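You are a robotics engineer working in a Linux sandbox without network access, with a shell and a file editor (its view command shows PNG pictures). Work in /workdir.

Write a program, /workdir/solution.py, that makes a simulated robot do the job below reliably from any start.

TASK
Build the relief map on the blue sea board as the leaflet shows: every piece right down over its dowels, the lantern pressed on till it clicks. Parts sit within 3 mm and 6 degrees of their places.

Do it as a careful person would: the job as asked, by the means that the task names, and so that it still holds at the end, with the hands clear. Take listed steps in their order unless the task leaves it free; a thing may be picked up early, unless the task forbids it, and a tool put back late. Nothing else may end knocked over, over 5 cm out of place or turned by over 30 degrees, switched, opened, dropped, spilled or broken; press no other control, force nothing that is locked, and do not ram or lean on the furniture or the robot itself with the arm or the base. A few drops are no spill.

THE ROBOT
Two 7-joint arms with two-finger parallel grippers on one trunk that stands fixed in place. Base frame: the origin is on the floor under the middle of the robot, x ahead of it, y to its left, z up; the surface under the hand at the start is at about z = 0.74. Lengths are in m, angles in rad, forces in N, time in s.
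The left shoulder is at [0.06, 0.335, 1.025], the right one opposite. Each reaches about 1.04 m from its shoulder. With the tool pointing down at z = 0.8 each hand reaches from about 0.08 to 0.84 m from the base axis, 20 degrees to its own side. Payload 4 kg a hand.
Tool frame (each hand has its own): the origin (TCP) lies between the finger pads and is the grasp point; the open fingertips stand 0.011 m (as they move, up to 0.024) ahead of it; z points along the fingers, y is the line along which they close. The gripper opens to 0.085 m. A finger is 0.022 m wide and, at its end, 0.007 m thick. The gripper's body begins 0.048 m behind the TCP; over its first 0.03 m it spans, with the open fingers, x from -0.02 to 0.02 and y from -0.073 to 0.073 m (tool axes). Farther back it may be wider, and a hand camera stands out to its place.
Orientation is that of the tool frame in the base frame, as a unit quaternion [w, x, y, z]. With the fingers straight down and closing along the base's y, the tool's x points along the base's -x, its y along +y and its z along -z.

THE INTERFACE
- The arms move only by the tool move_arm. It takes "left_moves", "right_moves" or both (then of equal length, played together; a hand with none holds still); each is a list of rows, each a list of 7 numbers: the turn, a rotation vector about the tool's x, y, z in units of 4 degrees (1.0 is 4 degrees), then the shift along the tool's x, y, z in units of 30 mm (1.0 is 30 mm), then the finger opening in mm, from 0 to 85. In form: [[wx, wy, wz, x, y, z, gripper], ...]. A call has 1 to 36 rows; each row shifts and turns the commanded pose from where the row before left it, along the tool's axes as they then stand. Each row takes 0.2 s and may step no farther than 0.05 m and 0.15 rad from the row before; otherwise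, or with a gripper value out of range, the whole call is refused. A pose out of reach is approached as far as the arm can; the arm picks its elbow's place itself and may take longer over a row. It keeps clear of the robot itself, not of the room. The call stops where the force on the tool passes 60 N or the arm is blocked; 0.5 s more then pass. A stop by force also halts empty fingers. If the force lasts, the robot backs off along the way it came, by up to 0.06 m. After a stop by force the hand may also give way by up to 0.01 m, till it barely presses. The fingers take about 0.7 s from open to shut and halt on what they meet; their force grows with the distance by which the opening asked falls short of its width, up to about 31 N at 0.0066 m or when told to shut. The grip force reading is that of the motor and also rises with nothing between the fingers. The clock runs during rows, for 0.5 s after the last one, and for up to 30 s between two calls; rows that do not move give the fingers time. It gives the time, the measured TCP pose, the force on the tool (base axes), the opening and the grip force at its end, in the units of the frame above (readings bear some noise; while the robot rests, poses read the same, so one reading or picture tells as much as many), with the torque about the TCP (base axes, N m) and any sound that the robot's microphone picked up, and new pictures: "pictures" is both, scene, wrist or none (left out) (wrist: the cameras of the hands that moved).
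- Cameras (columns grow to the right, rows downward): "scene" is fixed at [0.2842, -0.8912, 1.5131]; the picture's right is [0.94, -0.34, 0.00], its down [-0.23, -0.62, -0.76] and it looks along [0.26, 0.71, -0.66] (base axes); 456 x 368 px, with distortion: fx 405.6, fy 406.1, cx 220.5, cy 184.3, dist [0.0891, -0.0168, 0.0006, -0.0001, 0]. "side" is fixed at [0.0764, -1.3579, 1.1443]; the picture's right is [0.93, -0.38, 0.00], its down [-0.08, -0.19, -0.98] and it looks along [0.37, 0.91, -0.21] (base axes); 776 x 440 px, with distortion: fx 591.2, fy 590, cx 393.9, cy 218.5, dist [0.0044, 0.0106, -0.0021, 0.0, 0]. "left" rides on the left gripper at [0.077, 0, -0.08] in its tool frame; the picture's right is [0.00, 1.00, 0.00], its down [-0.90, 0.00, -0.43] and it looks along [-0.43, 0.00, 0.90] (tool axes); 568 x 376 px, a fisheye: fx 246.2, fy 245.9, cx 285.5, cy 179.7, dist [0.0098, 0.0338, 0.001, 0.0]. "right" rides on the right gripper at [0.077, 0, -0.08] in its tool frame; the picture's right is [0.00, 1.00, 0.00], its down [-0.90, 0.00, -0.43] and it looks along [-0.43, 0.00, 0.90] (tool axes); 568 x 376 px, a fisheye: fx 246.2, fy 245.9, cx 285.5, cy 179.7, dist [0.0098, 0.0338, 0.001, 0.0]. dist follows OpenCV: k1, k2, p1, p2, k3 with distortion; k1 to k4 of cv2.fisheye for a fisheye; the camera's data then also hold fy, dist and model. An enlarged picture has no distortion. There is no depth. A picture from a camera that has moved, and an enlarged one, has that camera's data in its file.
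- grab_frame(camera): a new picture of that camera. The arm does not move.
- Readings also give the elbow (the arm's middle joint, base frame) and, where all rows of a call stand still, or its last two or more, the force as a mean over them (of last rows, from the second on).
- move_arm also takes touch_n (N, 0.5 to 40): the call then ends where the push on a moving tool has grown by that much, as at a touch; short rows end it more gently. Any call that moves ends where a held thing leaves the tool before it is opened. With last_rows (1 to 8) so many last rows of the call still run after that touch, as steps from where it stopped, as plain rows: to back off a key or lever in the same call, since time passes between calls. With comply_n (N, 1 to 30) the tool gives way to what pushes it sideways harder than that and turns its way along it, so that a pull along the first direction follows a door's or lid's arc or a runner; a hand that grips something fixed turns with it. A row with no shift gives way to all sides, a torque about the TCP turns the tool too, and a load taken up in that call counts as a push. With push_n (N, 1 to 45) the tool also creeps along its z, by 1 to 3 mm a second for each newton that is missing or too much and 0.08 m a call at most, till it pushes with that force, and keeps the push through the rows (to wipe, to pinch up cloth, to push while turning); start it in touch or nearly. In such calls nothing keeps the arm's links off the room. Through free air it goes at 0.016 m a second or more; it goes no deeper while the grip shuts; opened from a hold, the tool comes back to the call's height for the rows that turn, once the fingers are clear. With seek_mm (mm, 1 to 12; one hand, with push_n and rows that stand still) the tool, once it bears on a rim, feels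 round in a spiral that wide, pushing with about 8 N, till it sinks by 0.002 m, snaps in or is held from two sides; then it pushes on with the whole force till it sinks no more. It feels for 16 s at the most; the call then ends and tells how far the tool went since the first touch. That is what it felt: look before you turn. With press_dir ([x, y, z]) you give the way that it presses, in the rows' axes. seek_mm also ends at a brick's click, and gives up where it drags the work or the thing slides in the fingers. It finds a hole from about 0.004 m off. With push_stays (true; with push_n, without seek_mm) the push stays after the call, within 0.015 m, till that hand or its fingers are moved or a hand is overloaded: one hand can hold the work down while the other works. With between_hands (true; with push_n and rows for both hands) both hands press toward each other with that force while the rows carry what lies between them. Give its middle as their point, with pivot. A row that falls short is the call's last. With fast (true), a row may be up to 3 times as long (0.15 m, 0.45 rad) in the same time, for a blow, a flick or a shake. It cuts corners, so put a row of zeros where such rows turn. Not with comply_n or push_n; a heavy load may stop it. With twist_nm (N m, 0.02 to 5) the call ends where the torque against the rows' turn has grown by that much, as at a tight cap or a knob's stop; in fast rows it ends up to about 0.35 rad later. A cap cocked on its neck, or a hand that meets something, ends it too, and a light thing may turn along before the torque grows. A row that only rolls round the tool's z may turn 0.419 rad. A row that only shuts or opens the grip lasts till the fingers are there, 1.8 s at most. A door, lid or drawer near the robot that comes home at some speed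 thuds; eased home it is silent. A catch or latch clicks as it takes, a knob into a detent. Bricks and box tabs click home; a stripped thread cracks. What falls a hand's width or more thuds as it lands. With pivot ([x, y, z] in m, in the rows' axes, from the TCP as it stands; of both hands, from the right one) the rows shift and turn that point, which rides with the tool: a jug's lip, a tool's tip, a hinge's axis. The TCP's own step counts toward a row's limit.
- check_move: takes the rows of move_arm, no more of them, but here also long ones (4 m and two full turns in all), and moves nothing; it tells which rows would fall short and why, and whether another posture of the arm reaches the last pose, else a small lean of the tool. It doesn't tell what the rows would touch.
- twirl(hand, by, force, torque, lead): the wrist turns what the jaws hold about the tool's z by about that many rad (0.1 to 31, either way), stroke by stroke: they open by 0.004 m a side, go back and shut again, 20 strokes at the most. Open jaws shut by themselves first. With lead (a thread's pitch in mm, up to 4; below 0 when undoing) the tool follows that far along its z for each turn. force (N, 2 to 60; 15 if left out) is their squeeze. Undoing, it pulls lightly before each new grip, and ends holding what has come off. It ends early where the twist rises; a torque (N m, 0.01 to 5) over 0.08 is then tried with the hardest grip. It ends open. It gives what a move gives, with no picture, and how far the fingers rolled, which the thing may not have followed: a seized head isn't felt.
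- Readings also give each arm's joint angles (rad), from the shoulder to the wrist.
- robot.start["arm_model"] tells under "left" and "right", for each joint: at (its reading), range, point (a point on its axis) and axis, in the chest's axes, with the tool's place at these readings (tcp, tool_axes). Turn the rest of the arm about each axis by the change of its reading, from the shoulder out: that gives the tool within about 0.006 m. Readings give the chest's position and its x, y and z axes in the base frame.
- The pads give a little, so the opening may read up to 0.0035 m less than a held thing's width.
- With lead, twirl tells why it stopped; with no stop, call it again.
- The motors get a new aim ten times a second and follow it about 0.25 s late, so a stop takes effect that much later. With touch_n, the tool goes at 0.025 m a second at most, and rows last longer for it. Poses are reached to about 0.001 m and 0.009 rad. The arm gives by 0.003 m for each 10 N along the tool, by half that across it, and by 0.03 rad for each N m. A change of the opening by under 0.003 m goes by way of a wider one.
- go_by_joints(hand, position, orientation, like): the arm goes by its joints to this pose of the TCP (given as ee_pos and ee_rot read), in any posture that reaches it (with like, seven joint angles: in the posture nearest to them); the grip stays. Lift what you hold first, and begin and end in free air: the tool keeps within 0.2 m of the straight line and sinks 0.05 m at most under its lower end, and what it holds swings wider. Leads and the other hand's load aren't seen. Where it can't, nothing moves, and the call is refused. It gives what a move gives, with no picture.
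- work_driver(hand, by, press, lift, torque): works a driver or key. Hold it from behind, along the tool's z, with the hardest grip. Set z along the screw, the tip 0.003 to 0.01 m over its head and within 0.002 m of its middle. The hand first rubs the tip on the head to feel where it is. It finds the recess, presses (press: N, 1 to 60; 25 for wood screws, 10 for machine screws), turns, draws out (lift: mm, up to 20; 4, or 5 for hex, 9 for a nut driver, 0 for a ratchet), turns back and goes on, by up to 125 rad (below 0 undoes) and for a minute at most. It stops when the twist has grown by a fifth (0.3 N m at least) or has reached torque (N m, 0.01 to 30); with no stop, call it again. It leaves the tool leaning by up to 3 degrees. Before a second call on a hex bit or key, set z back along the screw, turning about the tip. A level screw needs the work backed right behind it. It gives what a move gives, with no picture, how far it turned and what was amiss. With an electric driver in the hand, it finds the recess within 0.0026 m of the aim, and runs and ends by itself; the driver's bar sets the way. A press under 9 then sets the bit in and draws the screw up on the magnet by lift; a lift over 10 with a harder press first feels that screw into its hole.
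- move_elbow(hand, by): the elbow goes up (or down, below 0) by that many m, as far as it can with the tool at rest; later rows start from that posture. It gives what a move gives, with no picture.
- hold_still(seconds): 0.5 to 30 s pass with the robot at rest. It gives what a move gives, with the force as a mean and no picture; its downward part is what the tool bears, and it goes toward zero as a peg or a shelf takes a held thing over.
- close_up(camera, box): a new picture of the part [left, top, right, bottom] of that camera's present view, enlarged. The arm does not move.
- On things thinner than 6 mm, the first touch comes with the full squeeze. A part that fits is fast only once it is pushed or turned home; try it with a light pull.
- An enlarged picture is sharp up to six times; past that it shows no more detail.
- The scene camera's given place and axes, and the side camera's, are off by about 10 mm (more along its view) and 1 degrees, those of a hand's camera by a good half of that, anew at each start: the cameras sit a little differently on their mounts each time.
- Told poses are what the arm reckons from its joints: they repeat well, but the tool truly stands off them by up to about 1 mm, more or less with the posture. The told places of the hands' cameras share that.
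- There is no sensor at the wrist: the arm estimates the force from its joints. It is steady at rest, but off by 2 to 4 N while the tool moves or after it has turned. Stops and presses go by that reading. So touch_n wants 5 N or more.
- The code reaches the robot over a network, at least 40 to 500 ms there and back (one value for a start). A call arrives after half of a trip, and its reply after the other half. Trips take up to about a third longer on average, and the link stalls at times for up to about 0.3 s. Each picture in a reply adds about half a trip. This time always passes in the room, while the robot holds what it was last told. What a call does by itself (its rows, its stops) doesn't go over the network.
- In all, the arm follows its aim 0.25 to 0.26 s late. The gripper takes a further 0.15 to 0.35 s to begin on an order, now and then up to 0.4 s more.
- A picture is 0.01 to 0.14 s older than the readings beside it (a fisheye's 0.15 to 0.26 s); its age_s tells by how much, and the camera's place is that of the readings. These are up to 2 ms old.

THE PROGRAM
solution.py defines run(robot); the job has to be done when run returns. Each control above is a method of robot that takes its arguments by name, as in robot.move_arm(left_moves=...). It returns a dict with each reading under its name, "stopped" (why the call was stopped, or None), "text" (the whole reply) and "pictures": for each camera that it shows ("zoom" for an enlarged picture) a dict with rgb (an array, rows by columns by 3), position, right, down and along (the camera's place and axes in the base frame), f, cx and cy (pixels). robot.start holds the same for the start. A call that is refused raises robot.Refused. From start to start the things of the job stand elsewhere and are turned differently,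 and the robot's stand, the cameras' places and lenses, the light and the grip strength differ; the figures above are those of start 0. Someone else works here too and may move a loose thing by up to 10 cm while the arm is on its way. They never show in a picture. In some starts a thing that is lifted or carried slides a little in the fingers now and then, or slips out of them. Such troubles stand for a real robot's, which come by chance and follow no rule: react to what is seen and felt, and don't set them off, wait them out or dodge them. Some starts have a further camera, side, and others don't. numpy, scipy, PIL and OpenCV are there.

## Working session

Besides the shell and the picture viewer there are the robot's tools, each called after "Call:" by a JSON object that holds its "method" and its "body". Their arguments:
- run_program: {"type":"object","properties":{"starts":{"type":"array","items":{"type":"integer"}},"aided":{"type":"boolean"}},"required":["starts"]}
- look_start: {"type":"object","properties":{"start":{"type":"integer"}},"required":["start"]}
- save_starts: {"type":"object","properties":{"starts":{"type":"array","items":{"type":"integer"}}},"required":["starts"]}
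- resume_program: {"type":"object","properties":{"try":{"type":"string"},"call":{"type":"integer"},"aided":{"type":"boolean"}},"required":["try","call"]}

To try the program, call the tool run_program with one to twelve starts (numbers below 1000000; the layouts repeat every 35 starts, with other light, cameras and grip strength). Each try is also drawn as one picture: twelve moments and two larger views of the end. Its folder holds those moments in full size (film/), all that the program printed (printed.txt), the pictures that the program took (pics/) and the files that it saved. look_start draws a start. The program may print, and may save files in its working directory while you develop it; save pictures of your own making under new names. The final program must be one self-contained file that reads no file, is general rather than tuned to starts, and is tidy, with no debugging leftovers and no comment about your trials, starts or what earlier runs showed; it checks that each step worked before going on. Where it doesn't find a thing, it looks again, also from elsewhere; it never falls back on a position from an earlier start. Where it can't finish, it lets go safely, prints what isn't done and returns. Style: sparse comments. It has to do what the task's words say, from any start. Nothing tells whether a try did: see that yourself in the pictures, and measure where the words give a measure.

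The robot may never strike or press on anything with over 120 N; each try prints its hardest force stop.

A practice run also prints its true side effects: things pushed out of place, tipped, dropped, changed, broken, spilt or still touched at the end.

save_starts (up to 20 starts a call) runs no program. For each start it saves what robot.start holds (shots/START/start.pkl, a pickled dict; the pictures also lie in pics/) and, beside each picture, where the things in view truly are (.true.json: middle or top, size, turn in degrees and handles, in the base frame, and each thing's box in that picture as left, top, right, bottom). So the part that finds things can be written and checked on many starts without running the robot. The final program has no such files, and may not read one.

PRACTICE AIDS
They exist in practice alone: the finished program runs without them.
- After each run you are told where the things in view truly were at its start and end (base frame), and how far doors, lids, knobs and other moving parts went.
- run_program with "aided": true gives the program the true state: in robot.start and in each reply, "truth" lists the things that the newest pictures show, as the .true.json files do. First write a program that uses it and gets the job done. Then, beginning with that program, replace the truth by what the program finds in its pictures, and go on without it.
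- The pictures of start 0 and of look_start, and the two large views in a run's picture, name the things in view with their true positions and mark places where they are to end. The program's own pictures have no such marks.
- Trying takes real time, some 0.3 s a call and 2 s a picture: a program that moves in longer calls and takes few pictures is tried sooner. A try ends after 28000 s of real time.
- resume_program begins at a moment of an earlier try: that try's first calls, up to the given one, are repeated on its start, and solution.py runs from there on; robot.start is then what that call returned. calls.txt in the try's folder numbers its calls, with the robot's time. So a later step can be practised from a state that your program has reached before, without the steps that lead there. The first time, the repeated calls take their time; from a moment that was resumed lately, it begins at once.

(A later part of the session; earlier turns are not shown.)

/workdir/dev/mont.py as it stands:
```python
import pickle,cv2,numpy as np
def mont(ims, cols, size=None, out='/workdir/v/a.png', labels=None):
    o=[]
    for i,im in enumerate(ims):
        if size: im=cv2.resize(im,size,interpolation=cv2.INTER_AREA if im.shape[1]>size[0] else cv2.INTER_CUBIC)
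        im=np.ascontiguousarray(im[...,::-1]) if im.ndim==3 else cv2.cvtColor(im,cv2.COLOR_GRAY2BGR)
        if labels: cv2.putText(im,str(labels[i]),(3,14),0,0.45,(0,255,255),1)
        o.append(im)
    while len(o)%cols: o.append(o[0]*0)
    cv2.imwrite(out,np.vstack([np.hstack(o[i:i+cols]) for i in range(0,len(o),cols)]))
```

Call:
{"method": "run_program", "body": {"starts": [74,75,78,82,119,85,87,90,96,54,56,58]}}

```text
start 74: the program ran to its end; ended at 643 s after 263 calls; force stops 0; side effects: none; picture: runs/023_start74/film.png
truly, at the start (base frame, m): long beach layer middle [0.623, 0.273, 0.746], turned -178.0 degrees; middle beach layer middle [0.6, 0.525, 0.746], turned -107.0 degrees; short beach layer middle [0.812, -0.196, 0.746], turned 165.0 degrees; long grass layer middle [0.716, 0.37, 0.746], turned -14.0 degrees; short grass layer middle [0.469, -0.243, 0.746], turned 3.0 degrees; rock layer middle [0.9, -0.3, 0.746], turned 6.0 degrees; long hill layer middle [0.839, 0.513, 0.746], turned 2.0 degrees; short hill layer middle [0.606, -0.268, 0.746], turned 176.0 degrees; snow layer middle [0.572, 0.379, 0.746], turned -62.0 degrees; model tree middle [0.557, -0.431, 0.762], turned 171.0 degrees; model tree middle [0.442, -0.149, 0.762], turned 85.0 degrees; model tree middle [0.686, -0.197, 0.762], turned -159.0 degrees; model tree middle [0.58, -0.379, 0.762], turned 21.0 degrees; castle tower middle [0.606, -0.165, 0.761], turned -53.0 degrees; model lighthouse middle [0.772, -0.433, 0.768], turned 154.0 degrees; model bridge middle [0.454, -0.032, 0.751], turned -97.0 degrees
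truly, at the end (base frame, m): long beach layer middle [0.679, 0.067, 0.766], turned -90.0 degrees; middle beach layer middle [0.594, 0.14, 0.766], turned -90.0 degrees; short beach layer middle [0.593, -0.002, 0.766], turned -90.0 degrees; long grass layer middle [0.679, 0.07, 0.778], turned -90.0 degrees; short grass layer middle [0.593, 0.125, 0.778], turned -90.0 degrees; rock layer middle [0.593, 0.016, 0.778], turned -90.0 degrees; long hill layer middle [0.679, 0.059, 0.79], turned -90.0 degrees; short hill layer middle [0.594, 0.125, 0.79], turned -90.0 degrees; snow layer middle [0.679, 0.061, 0.802], turned -90.0 degrees; model tree middle [0.594, 0.184, 0.794], turned -142.0 degrees; model tree middle [0.679, 0.169, 0.794], turned 126.0 degrees; model tree middle [0.68, 0.132, 0.806], turned -131.0 degrees; model tree middle [0.594, 0.111, 0.818], turned 46.0 degrees; castle tower middle [0.68, 0.044, 0.829], turned -39.0 degrees; model lighthouse middle [0.593, 0.006, 0.812], turned -160.0 degrees; model bridge middle [0.637, -0.036, 0.783], turned 0.0 degrees
Trying again: the tree slipped out.
The relief map is built.

start 75: the program ran to its end; ended at 712 s after 273 calls; force stops 0; side effects: none; picture: runs/023_start75/film.png
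truly, at the start (base frame, m): long beach layer middle [0.597, 0.329, 0.746], turned -1.0 degrees; middle beach layer middle [0.768, 0.595, 0.746], turned -4.0 degrees; short beach layer middle [0.529, -0.083, 0.746], turned -175.0 degrees; long grass layer middle [0.857, 0.434, 0.746], turned 180.0 degrees; short grass layer middle [0.67, -0.137, 0.746], turned 124.0 degrees; rock layer middle [0.786, -0.292, 0.746], turned 67.0 degrees; long hill layer middle [0.684, 0.493, 0.746], turned -160.0 degrees; short hill layer middle [0.624, -0.318, 0.746], turned -148.0 degrees; snow layer middle [0.466, 0.45, 0.746], turned 96.0 degrees; model tree middle [0.597, -0.251, 0.762], turned 86.0 degrees; model tree middle [0.653, -0.221, 0.762], turned -50.0 degrees; model tree middle [0.367, -0.261, 0.762], turned -154.0 degrees; model tree middle [0.592, -0.145, 0.762], turned -18.0 degrees; castle tower middle [0.421, -0.059, 0.761], turned -151.0 degrees; model lighthouse middle [0.671, -0.421, 0.768], turned 171.0 degrees; model bridge middle [0.858, -0.129, 0.751], turned 160.0 degrees
truly, at the end (base frame, m): long beach layer middle [0.729, 0.118, 0.766], turned -90.0 degrees; middle beach layer middle [0.644, 0.19, 0.766], turned -90.0 degrees; short beach layer middle [0.643, 0.048, 0.766], turned -90.0 degrees; long grass layer middle [0.729, 0.12, 0.778], turned -90.0 degrees; short grass layer middle [0.642, 0.176, 0.778], turned -90.0 degrees; rock layer middle [0.643, 0.067, 0.778], turned -90.0 degrees; long hill layer middle [0.729, 0.111, 0.79], turned -90.0 degrees; short hill layer middle [0.643, 0.175, 0.79], turned -90.0 degrees; snow layer middle [0.73, 0.111, 0.802], turned -90.0 degrees; model tree middle [0.643, 0.233, 0.794], turned 61.0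 degrees; model tree middle [0.643, 0.161, 0.818], turned -5.0 degrees; model tree middle [0.73, 0.22, 0.794], turned -94.0 degrees; model tree middle [0.729, 0.182, 0.806], turned -18.0 degrees; castle tower middle [0.73, 0.094, 0.829], turned -122.0 degrees; model lighthouse middle [0.643, 0.056, 0.812], turned -148.0 degrees; model bridge middle [0.686, 0.014, 0.783], turned 179.0 degrees
Trying again: the middle beach has been moved.
Trying again: the short grass slipped out.
The relief map is built.

start 78: the program ran to its end; ended at 946 s after 324 calls; force stops 0; side effects: none; picture: runs/023_start78/film.png
truly, at the start (base frame, m): long beach layer middle [0.622, 0.327, 0.746], turned -177.0 degrees; middle beach layer middle [0.555, 0.6, 0.746], turned 74.0 degrees; short beach layer middle [0.426, -0.245, 0.746], turned -83.0 degrees; long grass layer middle [0.65, 0.407, 0.746], turned -178.0 degrees; short grass layer middle [0.734, -0.344, 0.746], turned -128.0 degrees; rock layer middle [0.384, -0.083, 0.746], turned 58.0 degrees; long hill layer middle [0.871, 0.495, 0.746], turned -52.0 degrees; short hill layer middle [0.857, -0.225, 0.746], turned -166.0 degrees; snow layer middle [0.338, 0.392, 0.746], turned 50.0 degrees; model tree middle [0.544, -0.118, 0.762], turned 82.0 degrees; model tree middle [0.738, -0.184, 0.762], turned -39.0 degrees; model tree middle [0.611, -0.232, 0.762], turned 93.0 degrees; model tree middle [0.422, 0.003, 0.762], turned -75.0 degrees; castle tower middle [0.453, 0.122, 0.761], turned 51.0 degrees; model lighthouse middle [0.691, -0.106, 0.768], turned 79.0 degrees; model bridge middle [0.8, -0.089, 0.751], turned -173.0 degrees
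truly, at the end (base frame, m): long beach layer middle [0.679, 0.117, 0.766], turned -90.0 degrees; middle beach layer middle [0.593, 0.19, 0.766], turned -90.0 degrees; short beach layer middle [0.593, 0.047, 0.766], turned -90.0 degrees; long grass layer middle [0.679, 0.119, 0.778], turned -90.0 degrees; short grass layer middle [0.592, 0.176, 0.778], turned -91.0 degrees; rock layer middle [0.593, 0.066, 0.778], turned -91.0 degrees; long hill layer middle [0.679, 0.11, 0.79], turned -90.0 degrees; short hill layer middle [0.593, 0.175, 0.79], turned -90.0 degrees; snow layer middle [0.68, 0.111, 0.802], turned -90.0 degrees; model tree middle [0.679, 0.181, 0.806], turned 108.0 degrees; model tree middle [0.593, 0.161, 0.818], turned 0.0 degrees; model tree middle [0.593, 0.234, 0.794], turned 62.0 degrees; model tree middle [0.679, 0.22, 0.794], turned -45.0 degrees; castle tower middle [0.679, 0.094, 0.829], turned 55.0 degrees; model lighthouse middle [0.594, 0.056, 0.812], turned 99.0 degrees; model bridge middle [0.636, 0.014, 0.783], turned 180.0 degrees
Trying again: the long beach slipped out.
Trying again: the grip missed the long beach.
Trying again: the long beach is not where it was.
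The relief map is built.

start 82: the program ran to its end; ended at 895 s after 308 calls; force stops 0; side effects: none; picture: runs/023_start82/film.png
truly, at the start (base frame, m): long beach layer middle [0.584, 0.587, 0.746], turned 0.0 degrees; middle beach layer middle [0.471, 0.378, 0.746], turned -9.0 degrees; short beach layer middle [0.391, 0.021, 0.746], turned -159.0 degrees; long grass layer middle [0.64, 0.41, 0.746], turned 171.0 degrees; short grass layer middle [0.362, -0.317, 0.746], turned 166.0 degrees; rock layer middle [0.866, -0.25, 0.746], turned 77.0 degrees; long hill layer middle [0.796, 0.378, 0.746], turned 173.0 degrees; short hill layer middle [0.664, -0.246, 0.746], turned -89.0 degrees; snow layer middle [0.412, 0.143, 0.746], turned -90.0 degrees; model tree middle [0.488, -0.27, 0.762], turned 152.0 degrees; model tree middle [0.55, -0.447, 0.762], turned -144.0 degrees; model tree middle [0.666, -0.416, 0.762], turned 34.0 degrees; model tree middle [0.524, -0.34, 0.762], turned -138.0 degrees; castle tower middle [0.663, -0.359, 0.761], turned -40.0 degrees; model lighthouse middle [0.756, -0.241, 0.768], turned -164.0 degrees; model bridge middle [0.519, -0.203, 0.751], turned -163.0 degrees
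truly, at the end (base frame, m): long beach layer middle [0.679, 0.068, 0.766], turned -90.0 degrees; middle beach layer middle [0.594, 0.14, 0.766], turned -90.0 degrees; short beach layer middle [0.593, -0.002, 0.766], turned -90.0 degrees; long grass layer middle [0.679, 0.069, 0.778], turned -90.0 degrees; short grass layer middle [0.593, 0.125, 0.778], turned -90.0 degrees; rock layer middle [0.592, 0.017, 0.778], turned -90.0 degrees; long hill layer middle [0.679, 0.059, 0.79], turned -90.0 degrees; short hill layer middle [0.593, 0.125, 0.79], turned -90.0 degrees; snow layer middle [0.68, 0.06, 0.802], turned -90.0 degrees; model tree middle [0.679, 0.169, 0.794], turned 129.0 degrees; model tree middle [0.593, 0.183, 0.794], turned -103.0 degrees; model tree middle [0.68, 0.131, 0.806], turned 83.0 degrees; model tree middle [0.593, 0.111, 0.818], turned -99.0 degrees; castle tower middle [0.679, 0.044, 0.829], turned -11.0 degrees; model lighthouse middle [0.593, 0.006, 0.812], turned -137.0 degrees; model bridge middle [0.636, -0.036, 0.783], turned 180.0 degrees
Trying again: the long beach slipped out.
Trying again: the boat slipped out.
The relief map is built.

start 119: the program ran to its end; ended at 758 s after 278 calls; force stops 0; side effects: none; picture: runs/023_start119/film.png
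truly, at the start (base frame, m): long beach layer middle [0.677, 0.185, 0.746], turned 180.0 degrees; middle beach layer middle [0.846, 0.401, 0.746], turned 25.0 degrees; short beach layer middle [0.469, -0.151, 0.746], turned 94.0 degrees; long grass layer middle [0.684, 0.28, 0.746], turned -19.0 degrees; short grass layer middle [0.875, -0.489, 0.746], turned 70.0 degrees; rock layer middle [0.775, -0.383, 0.746], turned 10.0 degrees; long hill layer middle [0.598, 0.427, 0.746], turned -154.0 degrees; short hill layer middle [0.665, -0.45, 0.746], turned 111.0 degrees; snow layer middle [0.523, 0.314, 0.746], turned 12.0 degrees; model tree middle [0.461, -0.244, 0.762], turned 54.0 degrees; model tree middle [0.615, -0.226, 0.762], turned 172.0 degrees; model tree middle [0.559, -0.342, 0.762], turned 150.0 degrees; model tree middle [0.587, -0.572, 0.762], turned 27.0 degrees; castle tower middle [0.743, -0.52, 0.761], turned -102.0 degrees; model lighthouse middle [0.435, -0.532, 0.768], turned 5.0 degrees; model bridge middle [0.692, -0.302, 0.751], turned 104.0 degrees
truly, at the end (base frame, m): long beach layer middle [0.729, -0.033, 0.766], turned -90.0 degrees; middle beach layer middle [0.643, 0.04, 0.766], turned -90.0 degrees; short beach layer middle [0.643, -0.102, 0.766], turned -90.0 degrees; long grass layer middle [0.728, -0.031, 0.778], turned -90.0 degrees; short grass layer middle [0.643, 0.025, 0.778], turned -90.0 degrees; rock layer middle [0.643, -0.084, 0.778], turned -90.0 degrees; long hill layer middle [0.729, -0.041, 0.79], turned -90.0 degrees; short hill layer middle [0.643, 0.025, 0.79], turned -90.0 degrees; snow layer middle [0.729, -0.04, 0.802], turned -90.0 degrees; model tree middle [0.73, 0.069, 0.794], turned 90.0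 degrees; model tree middle [0.729, 0.032, 0.806], turned -172.0 degrees; model tree middle [0.643, 0.011, 0.818], turned 180.0 degrees; model tree middle [0.643, 0.084, 0.794], turned 89.0 degrees; castle tower middle [0.729, -0.057, 0.829], turned -57.0 degrees; model lighthouse middle [0.643, -0.094, 0.812], turned 62.0 degrees; model bridge middle [0.685, -0.137, 0.783], turned 180.0 degrees
Trying again: the grip missed the short hill.
Trying again: the short hill needs a closer look.
The relief map is built.

start 85: the program ran to its end; ended at 787 s after 283 calls; force stops 0; side effects: none; picture: runs/023_start85/film.png
truly, at the start (base frame, m): long beach layer middle [0.672, 0.223, 0.746], turned 180.0 degrees; middle beach layer middle [0.488, 0.448, 0.746], turned 179.0 degrees; short beach layer middle [0.606, -0.21, 0.746], turned 179.0 degrees; long grass layer middle [0.697, 0.331, 0.746], turned 1.0 degrees; short grass layer middle [0.788, -0.259, 0.746], turned 35.0 degrees; rock layer middle [0.608, -0.38, 0.746], turned 110.0 degrees; long hill layer middle [0.887, 0.363, 0.746], turned -107.0 degrees; short hill layer middle [0.414, -0.373, 0.746], turned -116.0 degrees; snow layer middle [0.432, 0.288, 0.746], turned -51.0 degrees; model tree middle [0.385, -0.145, 0.762], turned -160.0 degrees; model tree middle [0.868, -0.243, 0.762], turned -135.0 degrees; model tree middle [0.878, -0.453, 0.762], turned -37.0 degrees; model tree middle [0.528, -0.396, 0.762], turned 174.0 degrees; castle tower middle [0.606, -0.283, 0.761], turned -12.0 degrees; model lighthouse middle [0.696, -0.215, 0.768], turned 166.0 degrees; model bridge middle [0.446, -0.017, 0.751], turned 23.0 degrees
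truly, at the end (base frame, m): long beach layer middle [0.73, 0.018, 0.766], turned -90.0 degrees; middle beach layer middle [0.644, 0.09, 0.766], turned -90.0 degrees; short beach layer middle [0.644, -0.052, 0.766], turned -90.0 degrees; long grass layer middle [0.729, 0.02, 0.778], turned -90.0 degrees; short grass layer middle [0.644, 0.076, 0.778], turned -90.0 degrees; rock layer middle [0.644, -0.033, 0.778], turned -90.0 degrees; long hill layer middle [0.73, 0.01, 0.79], turned -90.0 degrees; short hill layer middle [0.643, 0.075, 0.79], turned -90.0 degrees; snow layer middle [0.73, 0.011, 0.802], turned -90.0 degrees; model tree middle [0.73, 0.12, 0.794], turned -130.0 degrees; model tree middle [0.644, 0.135, 0.794], turned -60.0 degrees; model tree middle [0.644, 0.061, 0.818], turned 8.0 degrees; model tree middle [0.73, 0.082, 0.806], turned 175.0 degrees; castle tower middle [0.729, -0.006, 0.829], turned 18.0 degrees; model lighthouse middle [0.644, -0.044, 0.812], turned -174.0 degrees; model bridge middle [0.687, -0.086, 0.783], turned 180.0 degrees
Trying again: the long hill is not where it was.
The relief map is built.

start 87: the program ran to its end; ended at 713 s after 262 calls; force stops 0; side effects: none; picture: runs/023_start87/film.png
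truly, at the start (base frame, m): long beach layer middle [0.628, 0.242, 0.746], turned -179.0 degrees; middle beach layer middle [0.531, 0.514, 0.746], turned 88.0 degrees; short beach layer middle [0.325, -0.04, 0.746], turned 108.0 degrees; long grass layer middle [0.648, 0.49, 0.746], turned -89.0 degrees; short grass layer middle [0.4, -0.382, 0.746], turned 18.0 degrees; rock layer middle [0.678, -0.281, 0.746], turned -172.0 degrees; long hill layer middle [0.37, 0.282, 0.746], turned -119.0 degrees; short hill layer middle [0.757, -0.309, 0.746], turned 102.0 degrees; snow layer middle [0.862, 0.322, 0.746], turned 154.0 degrees; model tree middle [0.44, -0.238, 0.762], turned -1.0 degrees; model tree middle [0.924, -0.263, 0.762], turned 29.0 degrees; model tree middle [0.375, -0.461, 0.762], turned -17.0 degrees; model tree middle [0.566, -0.414, 0.762], turned -6.0 degrees; castle tower middle [0.516, -0.254, 0.761], turned 142.0 degrees; model lighthouse middle [0.521, -0.203, 0.768], turned -92.0 degrees; model bridge middle [0.644, -0.187, 0.751], turned 13.0 degrees
truly, at the end (base frame, m): long beach layer middle [0.679, 0.018, 0.766], turned -90.0 degrees; middle beach layer middle [0.593, 0.09, 0.766], turned -90.0 degrees; short beach layer middle [0.593, -0.052, 0.766], turned -90.0 degrees; long grass layer middle [0.679, 0.02, 0.778], turned -90.0 degrees; short grass layer middle [0.592, 0.075, 0.778], turned -90.0 degrees; rock layer middle [0.593, -0.034, 0.778], turned -90.0 degrees; long hill layer middle [0.679, 0.009, 0.79], turned -90.0 degrees; short hill layer middle [0.593, 0.075, 0.79], turned -90.0 degrees; snow layer middle [0.679, 0.011, 0.802], turned -90.0 degrees; model tree middle [0.679, 0.119, 0.794], turned 40.0 degrees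; model tree middle [0.593, 0.061, 0.818], turned 89.0 degrees; model tree middle [0.593, 0.134, 0.794], turned -16.0 degrees; model tree middle [0.679, 0.082, 0.806], turned 27.0 degrees; castle tower middle [0.679, -0.006, 0.829], turned 157.0 degrees; model lighthouse middle [0.593, -0.045, 0.812], turned -79.0 degrees; model bridge middle [0.635, -0.087, 0.783], turned 0.0 degrees
Trying again: the long grass slipped out.
The relief map is built.

start 90: the program ran to its end; ended at 660 s after 260 calls; force stops 0; side effects: none; picture: runs/023_start90/film.png
truly, at the start (base frame, m): long beach layer middle [0.548, 0.283, 0.746], turned 0.0 degrees; middle beach layer middle [0.543, 0.576, 0.746], turned -3.0 degrees; short beach layer middle [0.502, -0.15, 0.746], turned -175.0 degrees; long grass layer middle [0.639, 0.37, 0.746], turned 1.0 degrees; short grass layer middle [0.499, -0.233, 0.746], turned 175.0 degrees; rock layer middle [0.633, -0.426, 0.746], turned -89.0 degrees; long hill layer middle [0.879, 0.381, 0.746], turned 150.0 degrees; short hill layer middle [0.4, 0.03, 0.746], turned -179.0 degrees; snow layer middle [0.335, 0.382, 0.746], turned -170.0 degrees; model tree middle [0.612, -0.365, 0.762], turned -10.0 degrees; model tree middle [0.566, -0.299, 0.762], turned 54.0 degrees; model tree middle [0.734, -0.113, 0.762], turned -5.0 degrees; model tree middle [0.913, -0.262, 0.762], turned 152.0 degrees; castle tower middle [0.33, -0.282, 0.761], turned 165.0 degrees; model lighthouse middle [0.6, -0.24, 0.768], turned 134.0 degrees; model bridge middle [0.719, -0.172, 0.751], turned 11.0 degrees
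truly, at the end (base frame, m): long beach layer middle [0.679, 0.068, 0.766], turned -90.0 degrees; middle beach layer middle [0.593, 0.14, 0.766], turned -90.0 degrees; short beach layer middle [0.593, -0.002, 0.766], turned -90.0 degrees; long grass layer middle [0.679, 0.07, 0.778], turned -90.0 degrees; short grass layer middle [0.593, 0.126, 0.778], turned -91.0 degrees; rock layer middle [0.593, 0.017, 0.778], turned -90.0 degrees; long hill layer middle [0.679, 0.06, 0.79], turned -90.0 degrees; short hill layer middle [0.593, 0.124, 0.79], turned -89.0 degrees; snow layer middle [0.68, 0.061, 0.802], turned -90.0 degrees; model tree middle [0.679, 0.132, 0.806], turned 8.0 degrees; model tree middle [0.594, 0.183, 0.794], turned 86.0 degrees; model tree middle [0.679, 0.17, 0.794], turned -60.0 degrees; model tree middle [0.593, 0.11, 0.818], turned 152.0 degrees; castle tower middle [0.68, 0.044, 0.829], turned -149.0 degrees; model lighthouse middle [0.593, 0.006, 0.812], turned 156.0 degrees; model bridge middle [0.636, -0.036, 0.783], turned 0.0 degrees
Trying again: the long hill slipped out.
The relief map is built.

start 96: the program ran to its end; ended at 680 s after 270 calls; force stops 0; side effects: none; picture: runs/023_start96/film.png
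truly, at the start (base frame, m): long beach layer middle [0.667, 0.171, 0.746], turned 179.0 degrees; middle beach layer middle [0.45, 0.126, 0.746], turned 47.0 degrees; short beach layer middle [0.538, -0.258, 0.746], turned -175.0 degrees; long grass layer middle [0.894, 0.377, 0.746], turned -70.0 degrees; short grass layer middle [0.439, -0.348, 0.746], turned -9.0 degrees; rock layer middle [0.692, -0.309, 0.746], turned -99.0 degrees; long hill layer middle [0.654, 0.471, 0.746], turned -1.0 degrees; short hill layer middle [0.76, -0.244, 0.746], turned 3.0 degrees; snow layer middle [0.662, 0.301, 0.746], turned -55.0 degrees; model tree middle [0.807, -0.482, 0.762], turned 47.0 degrees; model tree middle [0.744, -0.392, 0.762], turned 11.0 degrees; model tree middle [0.677, -0.547, 0.762], turned -122.0 degrees; model tree middle [0.463, -0.44, 0.762], turned -9.0 degrees; castle tower middle [0.618, -0.603, 0.761], turned -23.0 degrees; model lighthouse middle [0.726, -0.506, 0.768], turned 24.0 degrees; model bridge middle [0.893, -0.443, 0.751], turned -45.0 degrees
truly, at the end (base frame, m): long beach layer middle [0.729, -0.033, 0.766], turned -90.0 degrees; middle beach layer middle [0.643, 0.04, 0.766], turned -90.0 degrees; short beach layer middle [0.643, -0.103, 0.766], turned -90.0 degrees; long grass layer middle [0.729, -0.03, 0.778], turned -90.0 degrees; short grass layer middle [0.643, 0.025, 0.778], turned -91.0 degrees; rock layer middle [0.643, -0.083, 0.778], turned -90.0 degrees; long hill layer middle [0.729, -0.04, 0.79], turned -90.0 degrees; short hill layer middle [0.643, 0.025, 0.79], turned -90.0 degrees; snow layer middle [0.73, -0.039, 0.802], turned -90.0 degrees; model tree middle [0.643, 0.011, 0.818], turned 86.0 degrees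; model tree middle [0.729, 0.069, 0.794], turned 48.0 degrees; model tree middle [0.729, 0.031, 0.806], turned -73.0 degrees; model tree middle [0.643, 0.084, 0.794], turned 11.0 degrees; castle tower middle [0.729, -0.056, 0.829], turned 23.0 degrees; model lighthouse middle [0.643, -0.094, 0.812], turned 67.0 degrees; model bridge middle [0.685, -0.136, 0.783], turned 0.0 degrees
Trying again: the grip missed the long hill.
The relief map is built.

start 54: the program ran to its end; ended at 325 s after 130 calls; force stops 0; side effects: none; picture: runs/023_start54/film.png
truly, at the start (base frame, m): long beach layer middle [0.659, 0.32, 0.746], turned -180.0 degrees; middle beach layer middle [0.704, 0.628, 0.746], turned 108.0 degrees; short beach layer middle [0.639, -0.094, 0.746], turned 177.0 degrees; long grass layer middle [0.68, 0.409, 0.746], turned -5.0 degrees; short grass layer middle [0.459, -0.035, 0.746], turned 96.0 degrees; rock layer middle [0.903, -0.073, 0.746], turned 75.0 degrees; long hill layer middle [0.895, 0.478, 0.746], turned -69.0 degrees; short hill layer middle [0.473, -0.224, 0.746], turned -38.0 degrees; snow layer middle [0.413, 0.328, 0.746], turned 35.0 degrees; model tree middle [0.632, -0.395, 0.762], turned -142.0 degrees; model tree middle [0.806, -0.07, 0.762], turned 139.0 degrees; model tree middle [0.398, -0.237, 0.762], turned -36.0 degrees; model tree middle [0.656, -0.291, 0.762], turned -19.0 degrees; castle tower middle [0.776, -0.205, 0.761], turned -56.0 degrees; model lighthouse middle [0.531, -0.091, 0.768], turned -132.0 degrees; model bridge middle [0.606, -0.174, 0.751], turned -174.0 degrees
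truly, at the end (base frame, m): long beach layer middle [0.659, 0.32, 0.746], turned -180.0 degrees; middle beach layer middle [0.704, 0.628, 0.746], turned 108.0 degrees; short beach layer middle [0.639, -0.094, 0.746], turned 177.0 degrees; long grass layer middle [0.68, 0.409, 0.746], turned -5.0 degrees; short grass layer middle [0.459, -0.035, 0.746], turned 96.0 degrees; rock layer middle [0.903, -0.073, 0.746], turned 75.0 degrees; long hill layer middle [0.895, 0.478, 0.746], turned -69.0 degrees; short hill layer middle [0.473, -0.224, 0.746], turned -38.0 degrees; snow layer middle [0.413, 0.328, 0.746], turned 35.0 degrees; model tree middle [0.632, -0.395, 0.762], turned -142.0 degrees; model tree middle [0.806, -0.07, 0.762], turned 139.0 degrees; model tree middle [0.398, -0.237, 0.762], turned -36.0 degrees; model tree middle [0.656, -0.291, 0.762], turned -19.0 degrees; castle tower middle [0.776, -0.205, 0.761], turned -56.0 degrees; model lighthouse middle [0.531, -0.091, 0.768], turned -132.0 degrees; model bridge middle [0.606, -0.174, 0.751], turned -174.0 degrees
Stopping: the right hand's camera does not see the board well.
Not done: short beach, middle beach, long beach, rock, short grass, long grass, short hill, long hill, boat, snow, bridge, lighthouse, tower, tree, tree, tree, tree, lantern

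start 56: the program ran to its end; ended at 677 s after 264 calls; force stops 0; side effects: none; picture: runs/023_start56/film.png
truly, at the start (base frame, m): long beach layer middle [0.643, 0.282, 0.746], turned 176.0 degrees; middle beach layer middle [0.628, 0.558, 0.746], turned 28.0 degrees; short beach layer middle [0.441, -0.474, 0.746], turned -14.0 degrees; long grass layer middle [0.744, 0.385, 0.746], turned -10.0 degrees; short grass layer middle [0.604, -0.369, 0.746], turned 77.0 degrees; rock layer middle [0.701, -0.218, 0.746], turned 175.0 degrees; long hill layer middle [0.778, 0.513, 0.746], turned -132.0 degrees; short hill layer middle [0.72, -0.323, 0.746], turned 45.0 degrees; snow layer middle [0.403, 0.39, 0.746], turned -13.0 degrees; model tree middle [0.5, -0.283, 0.762], turned -139.0 degrees; model tree middle [0.811, -0.2, 0.762], turned -18.0 degrees; model tree middle [0.395, -0.055, 0.762], turned -8.0 degrees; model tree middle [0.824, -0.397, 0.762], turned 52.0 degrees; castle tower middle [0.568, -0.218, 0.761], turned 154.0 degrees; model lighthouse middle [0.636, -0.125, 0.768], turned 159.0 degrees; model bridge middle [0.798, -0.144, 0.751], turned 10.0 degrees
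truly, at the end (base frame, m): long beach layer middle [0.679, 0.068, 0.766], turned -90.0 degrees; middle beach layer middle [0.593, 0.14, 0.766], turned -90.0 degrees; short beach layer middle [0.593, -0.002, 0.766], turned -90.0 degrees; long grass layer middle [0.679, 0.069, 0.778], turned -90.0 degrees; short grass layer middle [0.593, 0.126, 0.778], turned -90.0 degrees; rock layer middle [0.593, 0.016, 0.778], turned -90.0 degrees; long hill layer middle [0.679, 0.06, 0.79], turned -90.0 degrees; short hill layer middle [0.593, 0.125, 0.79], turned -90.0 degrees; snow layer middle [0.68, 0.061, 0.802], turned -90.0 degrees; model tree middle [0.679, 0.132, 0.806], turned -32.0 degrees; model tree middle [0.593, 0.184, 0.794], turned 23.0 degrees; model tree middle [0.679, 0.17, 0.794], turned 29.0 degrees; model tree middle [0.593, 0.111, 0.818], turned 93.0 degrees; castle tower middle [0.679, 0.043, 0.829], turned 169.0 degrees; model lighthouse middle [0.594, 0.006, 0.812], turned 174.0 degrees; model bridge middle [0.636, -0.036, 0.783], turned 0.0 degrees
Trying again: the middle beach slipped out.
The relief map is built.

start 58: the program ran to its end; ended at 640 s after 248 calls; force stops 0; side effects: none; picture: runs/023_start58/film.png
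truly, at the start (base frame, m): long beach layer middle [0.522, 0.288, 0.746], turned 180.0 degrees; middle beach layer middle [0.494, 0.468, 0.746], turned -89.0 degrees; short beach layer middle [0.387, -0.021, 0.746], turned -60.0 degrees; long grass layer middle [0.772, 0.336, 0.746], turned 11.0 degrees; short grass layer middle [0.556, -0.196, 0.746], turned -37.0 degrees; rock layer middle [0.588, -0.384, 0.746], turned 42.0 degrees; long hill layer middle [0.692, 0.515, 0.746], turned -102.0 degrees; short hill layer middle [0.68, -0.141, 0.746], turned -6.0 degrees; snow layer middle [0.368, 0.121, 0.746], turned -155.0 degrees; model tree middle [0.667, -0.283, 0.762], turned -70.0 degrees; model tree middle [0.77, -0.207, 0.762], turned 169.0 degrees; model tree middle [0.744, -0.385, 0.762], turned 113.0 degrees; model tree middle [0.757, -0.128, 0.762], turned -178.0 degrees; castle tower middle [0.458, -0.225, 0.761], turned -5.0 degrees; model lighthouse middle [0.537, -0.119, 0.768], turned 132.0 degrees; model bridge middle [0.803, -0.276, 0.751], turned -13.0 degrees
truly, at the end (base frame, m): long beach layer middle [0.679, 0.067, 0.766], turned -90.0 degrees; middle beach layer middle [0.593, 0.139, 0.766], turned -90.0 degrees; short beach layer middle [0.594, -0.002, 0.766], turned -90.0 degrees; long grass layer middle [0.679, 0.069, 0.778], turned -91.0 degrees; short grass layer middle [0.593, 0.126, 0.778], turned -90.0 degrees; rock layer middle [0.593, 0.017, 0.778], turned -90.0 degrees; long hill layer middle [0.679, 0.06, 0.79], turned -90.0 degrees; short hill layer middle [0.593, 0.125, 0.79], turned -90.0 degrees; snow layer middle [0.679, 0.06, 0.802], turned -90.0 degrees; model tree middle [0.679, 0.132, 0.806], turned -38.0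 degrees; model tree middle [0.593, 0.111, 0.818], turned -164.0 degrees; model tree middle [0.593, 0.183, 0.794], turned 153.0 degrees; model tree middle [0.68, 0.17, 0.794], turned 138.0 degrees; castle tower middle [0.679, 0.043, 0.829], turned 26.0 degrees; model lighthouse middle [0.593, 0.006, 0.812], turned 148.0 degrees; model bridge middle [0.636, -0.036, 0.783], turned 0.0 degrees
Trying again: the long hill slipped out.
The relief map is built.
```

```bash
cd /workdir; cp solution.py /tmp/final_023.py; rm -rf /tmp/src_023; cp -r dev/src /tmp/src_023; ls runs/023_start54 runs/023_start54/pics | head -120; cat runs/023_start54/calls.txt | cut -c1-150 | head -60; grep -n "does not see the board well" -B60 -A40 solution.py
```

```text
runs/023_start54:
calls.txt
film
film.png
pics
printed.txt
solution.py

runs/023_start54/pics:
000_left.json
000_left.png
000_right.json
000_right.png
000_scene.json
000_scene.png
000_side.json
000_side.png
005_zoom.json
005_zoom.png
008_zoom.json
008_zoom.png
011_zoom.json
011_zoom.png
013_zoom.json
013_zoom.png
024_left.json
024_left.png
027_zoom.json
027_zoom.png
029_zoom.json
029_zoom.png
032_zoom.json
032_zoom.png
033_zoom.json
033_zoom.png
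038_zoom.json
038_zoom.png
041_zoom.json
041_zoom.png
044_zoom.json
044_zoom.png
046_zoom.json
046_zoom.png
049_zoom.json
049_zoom.png
051_zoom.json
051_zoom.png
054_zoom.json
054_zoom.png
056_zoom.json
056_zoom.png
059_zoom.json
059_zoom.png
064_zoom.json
064_zoom.png
067_zoom.json
067_zoom.png
069_zoom.json
069_zoom.png
072_zoom.json
072_zoom.png
082_left.json
082_left.png
084_zoom.json
084_zoom.png
087_zoom.json
087_zoom.png
089_zoom.json
089_zoom.png
090_zoom.json
090_zoom.png
094_zoom.json
094_zoom.png
097_zoom.json
097_zoom.png
099_zoom.json
099_zoom.png
102_zoom.json
102_zoom.png
104_zoom.json
104_zoom.png
106_zoom.json
106_zoom.png
109_zoom.json
109_zoom.png
111_zoom.json
111_zoom.png
113_zoom.json
113_zoom.png
118_zoom.json
118_zoom.png
120_zoom.json
120_zoom.png
123_zoom.json
123_zoom.png
125_zoom.json
125_zoom.png
134_left.json
134_left.png
137_zoom.json
137_zoom.png
139_zoom.json
139_zoom.png
141_zoom.json
141_zoom.png
145_zoom.json
145_zoom.png
147_zoom.json
147_zoom.png
149_zoom.json
149_zoom.png
152_zoom.json
152_zoom.png
154_zoom.json
154_zoom.png
156_zoom.json
156_zoom.png
158_zoom.json
158_zoom.png
161_zoom.json
1 3.4 s go_by_joints
2 7.2 s go_by_joints
3 11.6 s move_arm
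4 11.9 s close_up
5 16.3 s move_arm
6 16.6 s close_up
7 21.4 s move_arm
8 21.6 s close_up
9 25.4 s move_arm
10 25.8 s close_up
11 28.3 s move_arm
12 31.4 s move_arm
13 32.9 s move_arm
14 36.1 s move_arm
15 38.1 s move_arm
16 40.0 s move_arm
17 43.6 s move_arm
18 43.9 s grab_frame
19 49.7 s move_arm
20 50.0 s close_up
21 54.4 s move_arm
22 54.7 s close_up
23 58.0 s move_arm
24 58.3 s close_up
25 59.2 s close_up
26 63.5 s move_arm
27 69.9 s move_arm
28 70.2 s close_up
29 75.8 s move_arm
30 76.1 s close_up
31 80.9 s move_arm
32 81.2 s close_up
33 85.6 s move_arm
34 85.9 s close_up
35 89.7 s move_arm
36 89.9 s close_up
37 94.2 s move_arm
38 94.4 s close_up
39 98.1 s move_arm
40 98.4 s close_up
41 102.6 s move_arm
42 103.0 s close_up
43 106.5 s move_arm
44 106.7 s close_up
45 108.9 s go_by_joints
46 116.2 s go_by_joints
47 120.6 s move_arm
48 120.8 s close_up
49 124.8 s move_arm
50 125.0 s close_up
51 129.8 s move_arm
52 130.1 s close_up
53 134.0 s move_arm
54 134.3 s close_up
55 137.1 s move_arm
56 140.1 s move_arm
57 141.7 s move_arm
58 144.8 s move_arm
59 147.0 s move_arm
60 148.9 s move_arm
1676-
1677-    # -- finding things
1678-
1679-    def first_views(self):
1680-        def fixed(pictures):
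1681-            return [View(pictures[name], camera_pose(pictures[name])) for name in ("scene", "side") if name in pictures]
1682-
1683-        pictures = self.robot.start["pictures"]
1684-        yield from [arm.view(pictures[arm.name], arm.width) for arm in self.arms] + fixed(pictures)
1685-        for arm in self.arms:
1686-            arm.unwind()
1687-        yield from fixed(self.robot.grab_frame(camera="scene")["pictures"])
1688-        for arm, aside in itertools.product(self.arms, (0.2, 0.0)):
1689-            arm.go(frame((0.42, aside * arm.side, 1.05), hand_axes(np.pi, 20 * DEG)))
1690-            yield arm.look()
1691-            arm.go(arm.rest)
1692-
1693-    def find_board(self):
1694-        for view in self.first_views():
1695-            match = sight_board(view, BOARD_HEIGHT)
1696-            if match:
1697-                self.bench = Bench(level((*match.pose[:2, 3], BOARD_HEIGHT), yaw_of(match.pose)))
1698-                return
1699-        raise Setback("the board is not to be seen")
1700-
1701-    def seat_cameras(self, sightings, height):
1702-        board, mounts, miss = calibrate(sightings, height)
1703-        if miss > 3:
1704-            raise Setback("the views of the board disagree")
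1705-        self.bench.set_board(board)
1706-        for arm, mount in mounts.items():
1707-            arm.mount = mount
1708-
1709-    def feel_board(self, arm):
1710-        """The height of the blue face by a light touch of the shut fingers, or None if they don't find it."""
1711-        spot = apply(self.bench.board, OPEN_SEA)
1712-        tools = [frame(spot + fingertip(0) * UP, hand_axes(yaw, 0)) for yaw in np.arange(16) * np.pi / 8]
1713-        tool = max(tools, key=lambda tool: min(arm.slack(tool), 0.04) - 0.002 * abs(arm.wind(tool)[0] - arm.wind(arm.pose)[0]))
1714-        arm.grip(0)
1715-        self.travel(arm, shifted(tool, HOVER * UP))
1716-        arm.go(shifted(tool, 0.015 * UP), step=0.015, rest=1)
1717-        arm.go(shifted(tool, -5 * MM * UP), step=2 * MM, touch_n=6)
1718-        arm.play([arm.pose] * 6, push_n=7, press_dir=downward(arm))
1719-        height, push = lowest(finger_boxes(0), arm.pose)[0] + 0.6 * MM, arm.reading("wrist_force")[2]
1720-        arm.go(shifted(tool, HOVER * UP), step=0.015)
1721-        return height if push > 3 and abs(height - spot[2]) < 12 * MM else None
1722-
1723-    def survey(self):
1724-        """Seats each hand's camera by the board, then finds the leaflet and the parts."""
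1725-        bench, sightings, leaflets, height = self.bench, [], [], None
1726-        for arm in self.arms:
1727-            arm.unwind()
1728-        for arm in self.arms:
1729-            before = len(sightings)
1730-            for wind, lean in ((0.6, 0), (2.0, 10), (4.6, 10), (3.2, 30), (1.3, 0), (3.9, 20), (2.6, 20), (5.2, 0)):
1731-                if len(sightings) < before + 4:
1732-                    _, view = self.look_at(bench.board[:3, 3], 0.27, [arm], 0.17, wind=wind, lean=lean * DEG)
1733-                    match = sight_board(view, bench.board[2, 3])
1734-                    sightings += [(arm, view.told, inv(view.pose) @ match.pose)] if match else []
1735-            if len(sightings) < before + 3:
1736:                raise Setback(f"the {arm.name} hand's camera does not see the board well")
1737-            self.seat_cameras(sightings, height)
1738-            if height is None:
1739-                height = self.feel_board(arm)
1740-                self.seat_cameras(sightings, height)
1741-            board = bench.board
1742-            for wind, enough in ((3.2, 0.68), (2.4, 0.6)):
1743-                if not leaflets or leaflets[0].share < enough:
1744-                    _, view = self.look_at(apply(board, np.array([0, 0.13, 0.03])), 0.32, [arm], None, wind=wind, lean=50 * DEG)
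1745-                    leaflets = sorted(leaflets + [sight_leaflet(view, board)], key=lambda match: -match.share)
1746-                    bench.leaflets = [leaflets[0].pose] if leaflets[0].share > 0.55 else bench.leaflets
1747-            for spot in bench.spots(arm.side):
1748-                self.inspect(spot, 0.42, [arm])
1749-        for part in bench.parts:
1750-            if part.lost:
1751-                self.seek(part, 20 * DEG)
1752-
1753-    def check_board(self):
1754-        """Makes sure that the board is where it was, or else finds it again."""
1755-        bench = self.bench
1756-        for distance, size, slant in ((0.3, 0.18, 0), (0.38, 0.3, 15), (0.34, 0.2, 30), (0.45, None, 0)):
1757-            _, view = self.look_at(bench.board[:3, 3], distance, size=size, slant=slant * DEG)
1758-            match = fit([view], BOARD, bench.board, IN_VIEW, CLOSE, bench.things()[1:])
1759-            if match.share < 0.7:
1760-                match = sight_board(view, bench.board[2, 3], lambda pose: [
1761-                    (p.kind.body, pose @ inv(bench.board) @ p.pose) for p in bench.parts if p.placed])
1762-            if match:
1763-                if norm(match.pose[:2, 3] - bench.board[:2, 3]) > 1.5 * MM or abs(yaw_of(inv(bench.board) @ match.pose)) > 0.01:
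1764-                    bench.move_board(match.pose)
1765-                return
1766-        raise Setback("the board is not to be seen")
1767-
1768-    def inspect(self, point, distance, arms=None, size=0.25, **wishes):
1769-        """Looks over a stretch of the table, and closer at whatever there could be a missing part."""
1770-        arm, view = self.look_at(point, distance, arms, size, **wishes)
1771-        riddles, tried = refresh(view, self.bench)[1], []
1772-        for tint, middle, length, _ in riddles:
1773-            missing = [p.kind for p in self.bench.parts if p.lost and not p.fallen]
1774-            wanted = any(tint in kind.tints and 14 * MM < length < 2.5 * kind.body.radius + 0.02 for kind in missing)
1775-            if wanted and len(tried) < 3 and all(norm(middle - other) > 0.04 for other in tried):
1776-                tried.append(middle)
```

View /workdir/runs/023_start54/film.png

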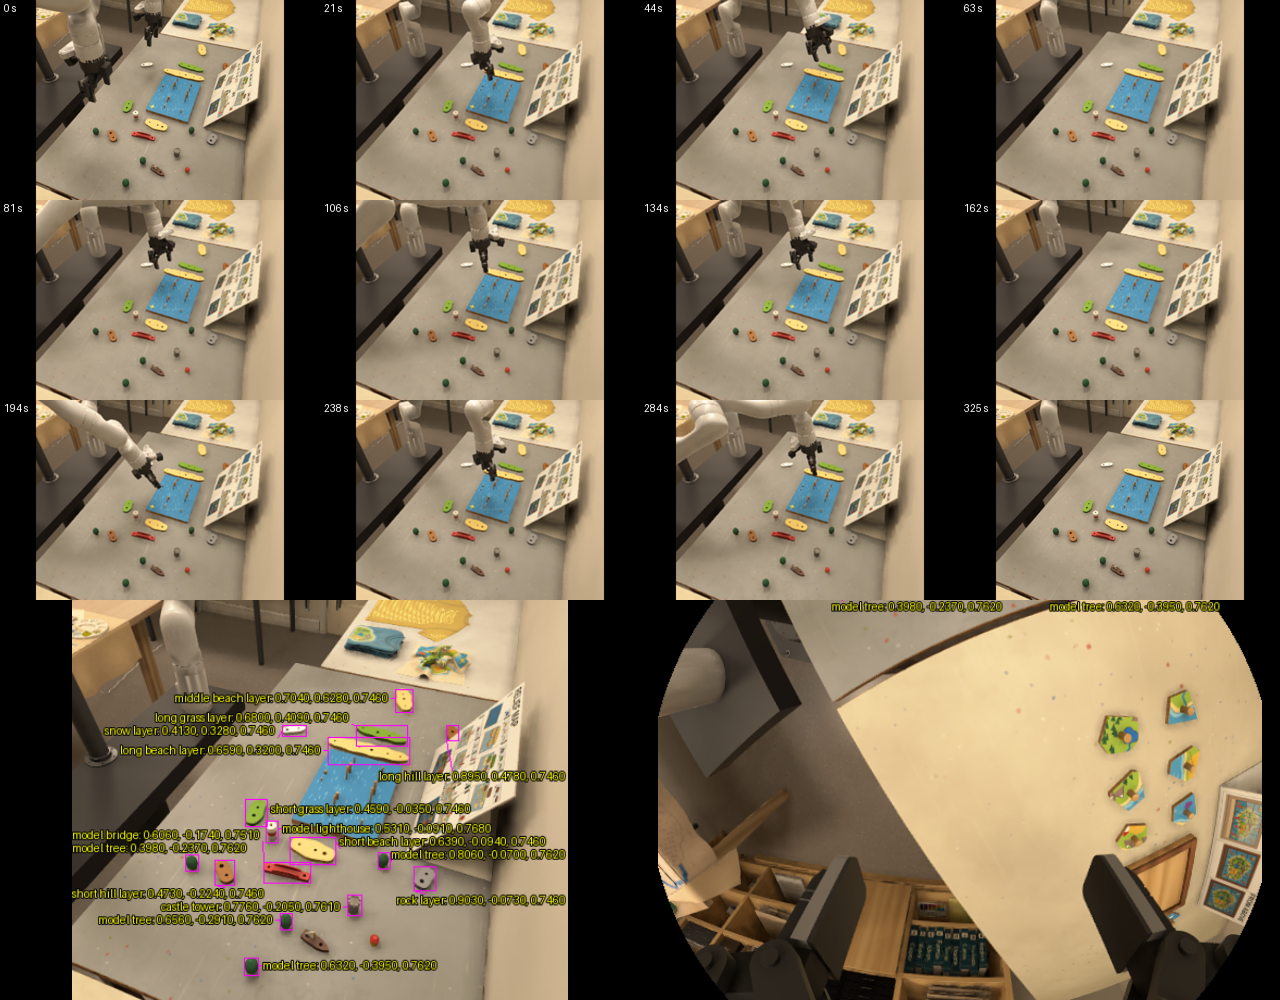

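```bash
cd /workdir/dev; cat ../runs/023_start54/printed.txt; cat seq.py; sed -n 60,130p ../runs/023_start54/calls.txt | tr '\n' ';'; echo; grep -n "def sight_board" -A48 ../solution.py
```

```text
Stopping: the right hand's camera does not see the board well.
Not done: short beach, middle beach, long beach, rock, short grass, long grass, short hill, long hill, boat, snow, bridge, lighthouse, tower, tree, tree, tree, tree, lantern
import sys, glob, cv2
from mont import mont
d='/workdir/runs/'+sys.argv[1]; a,b=int(sys.argv[2]),int(sys.argv[3])
fs=sorted(glob.glob(d+'/pics/*.png'),key=lambda s:int(s.split('/')[-1].split('_')[0]))
fs=[f for f in fs if a<=int(f.split('/')[-1].split('_')[0])<=b]
mont([cv2.imread(f)[...,::-1].copy() for f in fs],5,(320,320),labels=[f.split('/')[-1][:-4] for f in fs])
60 148.9 s move_arm;61 152.5 s move_arm;62 152.7 s grab_frame;63 158.5 s move_arm;64 158.8 s close_up;65 162.2 s move_arm;66 162.4 s close_up;67 165.8 s move_arm;68 166.1 s close_up;69 167.2 s close_up;70 171.6 s move_arm;71 178.1 s move_arm;72 178.4 s close_up;73 184.1 s move_arm;74 184.4 s close_up;75 189.2 s move_arm;76 189.6 s close_up;77 193.9 s move_arm;78 194.2 s close_up;79 198.0 s move_arm;80 198.2 s close_up;81 202.5 s move_arm;82 202.8 s close_up;83 206.4 s move_arm;84 206.7 s close_up;85 211.0 s move_arm;86 211.2 s close_up;87 214.7 s move_arm;88 214.9 s close_up;89 217.0 s go_by_joints;90 224.3 s go_by_joints;91 228.7 s move_arm;92 229.0 s close_up;93 232.8 s move_arm;94 233.1 s close_up;95 237.8 s move_arm;96 238.1 s close_up;97 241.9 s move_arm;98 242.2 s close_up;99 244.7 s move_arm;100 247.8 s move_arm;101 249.4 s move_arm;102 252.6 s move_arm;103 254.6 s move_arm;104 256.6 s move_arm;105 260.1 s move_arm;106 260.4 s grab_frame;107 266.1 s move_arm;108 266.5 s close_up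;109 269.8 s move_arm;110 270.1 s close_up;111 273.4 s move_arm;112 273.6 s close_up;113 277.9 s move_arm;114 284.4 s move_arm;115 284.6 s close_up;116 290.3 s move_arm;117 290.6 s close_up;118 295.5 s move_arm;119 295.7 s close_up;120 300.1 s move_arm;121 300.5 s close_up;122 304.4 s move_arm;123 304.7 s close_up;124 308.9 s move_arm;125 309.2 s close_up;126 312.8 s move_arm;127 313.1 s close_up;128 317.3 s move_arm;129 317.6 s close_up;130 325.0 s move_arm;
1223:def sight_board(view, height, blockers=lambda pose: ()):
1224-    """The board's match at the largest patch of blue, if there is a good one."""
1225-    places, colours, seen = plan_view(view, np.array([[0.2, -0.7], [1.05, 0.7]]), height, 3 * MM)
1226-    blue = np.log((colours[..., 2] + 4) / (colours[..., 0] + 4))
1227-    found = blobs(seen & (blue > min(np.percentile(blue[seen], 30), 0) + 0.65), 3) if seen.any() else []
1228-    if not found or len(found[0][0]) < 500:
1229-        return None
1230-    middle, _, heading = extent(places[found[0]])
1231-    poses = [level(middle, heading + turn) for turn in (0, np.pi)]
1232-    best = max((fit([view], BOARD, pose, [0.02] * 3 + [0.03, 0.03, 0.1], np.array([16, 8, 5, 3, 2, 1]) * MM, blockers(pose))
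1233-                for pose in poses), key=lambda match: match.share)
1234-    return best if best.share > 0.7 and best.count > 150 else None
1235-
1236-
1237-def calibrate(sightings, height=None):
1238-    """The board's pose and each camera's true seat, from (arm, told camera pose, board in the camera frame)."""
1239-    arms = list(dict.fromkeys(arm for arm, _, _ in sightings))
1240-    first = sightings[0][1] @ sightings[0][2]
1241-
1242-    def unpack(x):
1243-        origin = (*first[:2, 3] + x[:2], height or first[2, 3] + x[2])
1244-        return level(origin, yaw_of(first) + x[3]), dict(zip(arms, map(twist, x[4:].reshape(-1, 6))))
1245-
1246-    def misses(x):
1247-        board, mounts = unpack(x)
1248-        views = [untwist(inv(board) @ told @ mounts[arm] @ seen) for arm, told, seen in sightings]
1249-        seats = x[4:].reshape(-1, 6) / [0.006, 0.006, 0.012, 0.012, 0.012, 0.012]
1250-        return np.r_[np.array(views) / np.repeat([0.4 * MM, 0.002], 3), seats].ravel()
1251-
1252-    result = least_squares(misses, np.zeros(4 + 6 * len(arms)), loss="soft_l1", f_scale=2, x_scale=1e-3)
1253-    return (*unpack(result.x), np.sqrt(np.mean(result.fun ** 2)))
1254-
1255-
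1256-def scan(view, body, poses, radius):
1257-    """Each pose shifted level to where its edges suit the picture best, as (score, pose), best first."""
1258-    shifts = grid(*[spread(-radius, radius, max(1.5 * MM, radius / 12))] * 2, [0])
1259-    found = []
1260-    for pose in poses:
1261-        points, normals = view.trace(body, pose)
1262-        if len(points) > 15:
1263-            points, normals = (a[::1 + len(points) // 100] for a in (points, normals))
1264-            moves = view.project(points.mean(0) + shifts) - view.project(points.mean(0))
1265-            at = np.clip((view.project(points)[:, None] + moves).round().astype(int), 0, view.size - 1)
1266-            direction = np.round(np.arctan2(normals[:, 1], normals[:, 0]) * 8 / np.pi).astype(int) % 8
1267-            scores = view.relief[direction[:, None], at[..., 1], at[..., 0]].mean(0)
1268-            found.append((scores.max(), shifted(pose, shifts[scores.argmax()])))
1269-    return sorted(found, key=lambda entry: -entry[0])
1270-
1271-
```

```bash
cd /workdir/dev; python seq.py 023_start54 0 82
```

```text
(no output)
```

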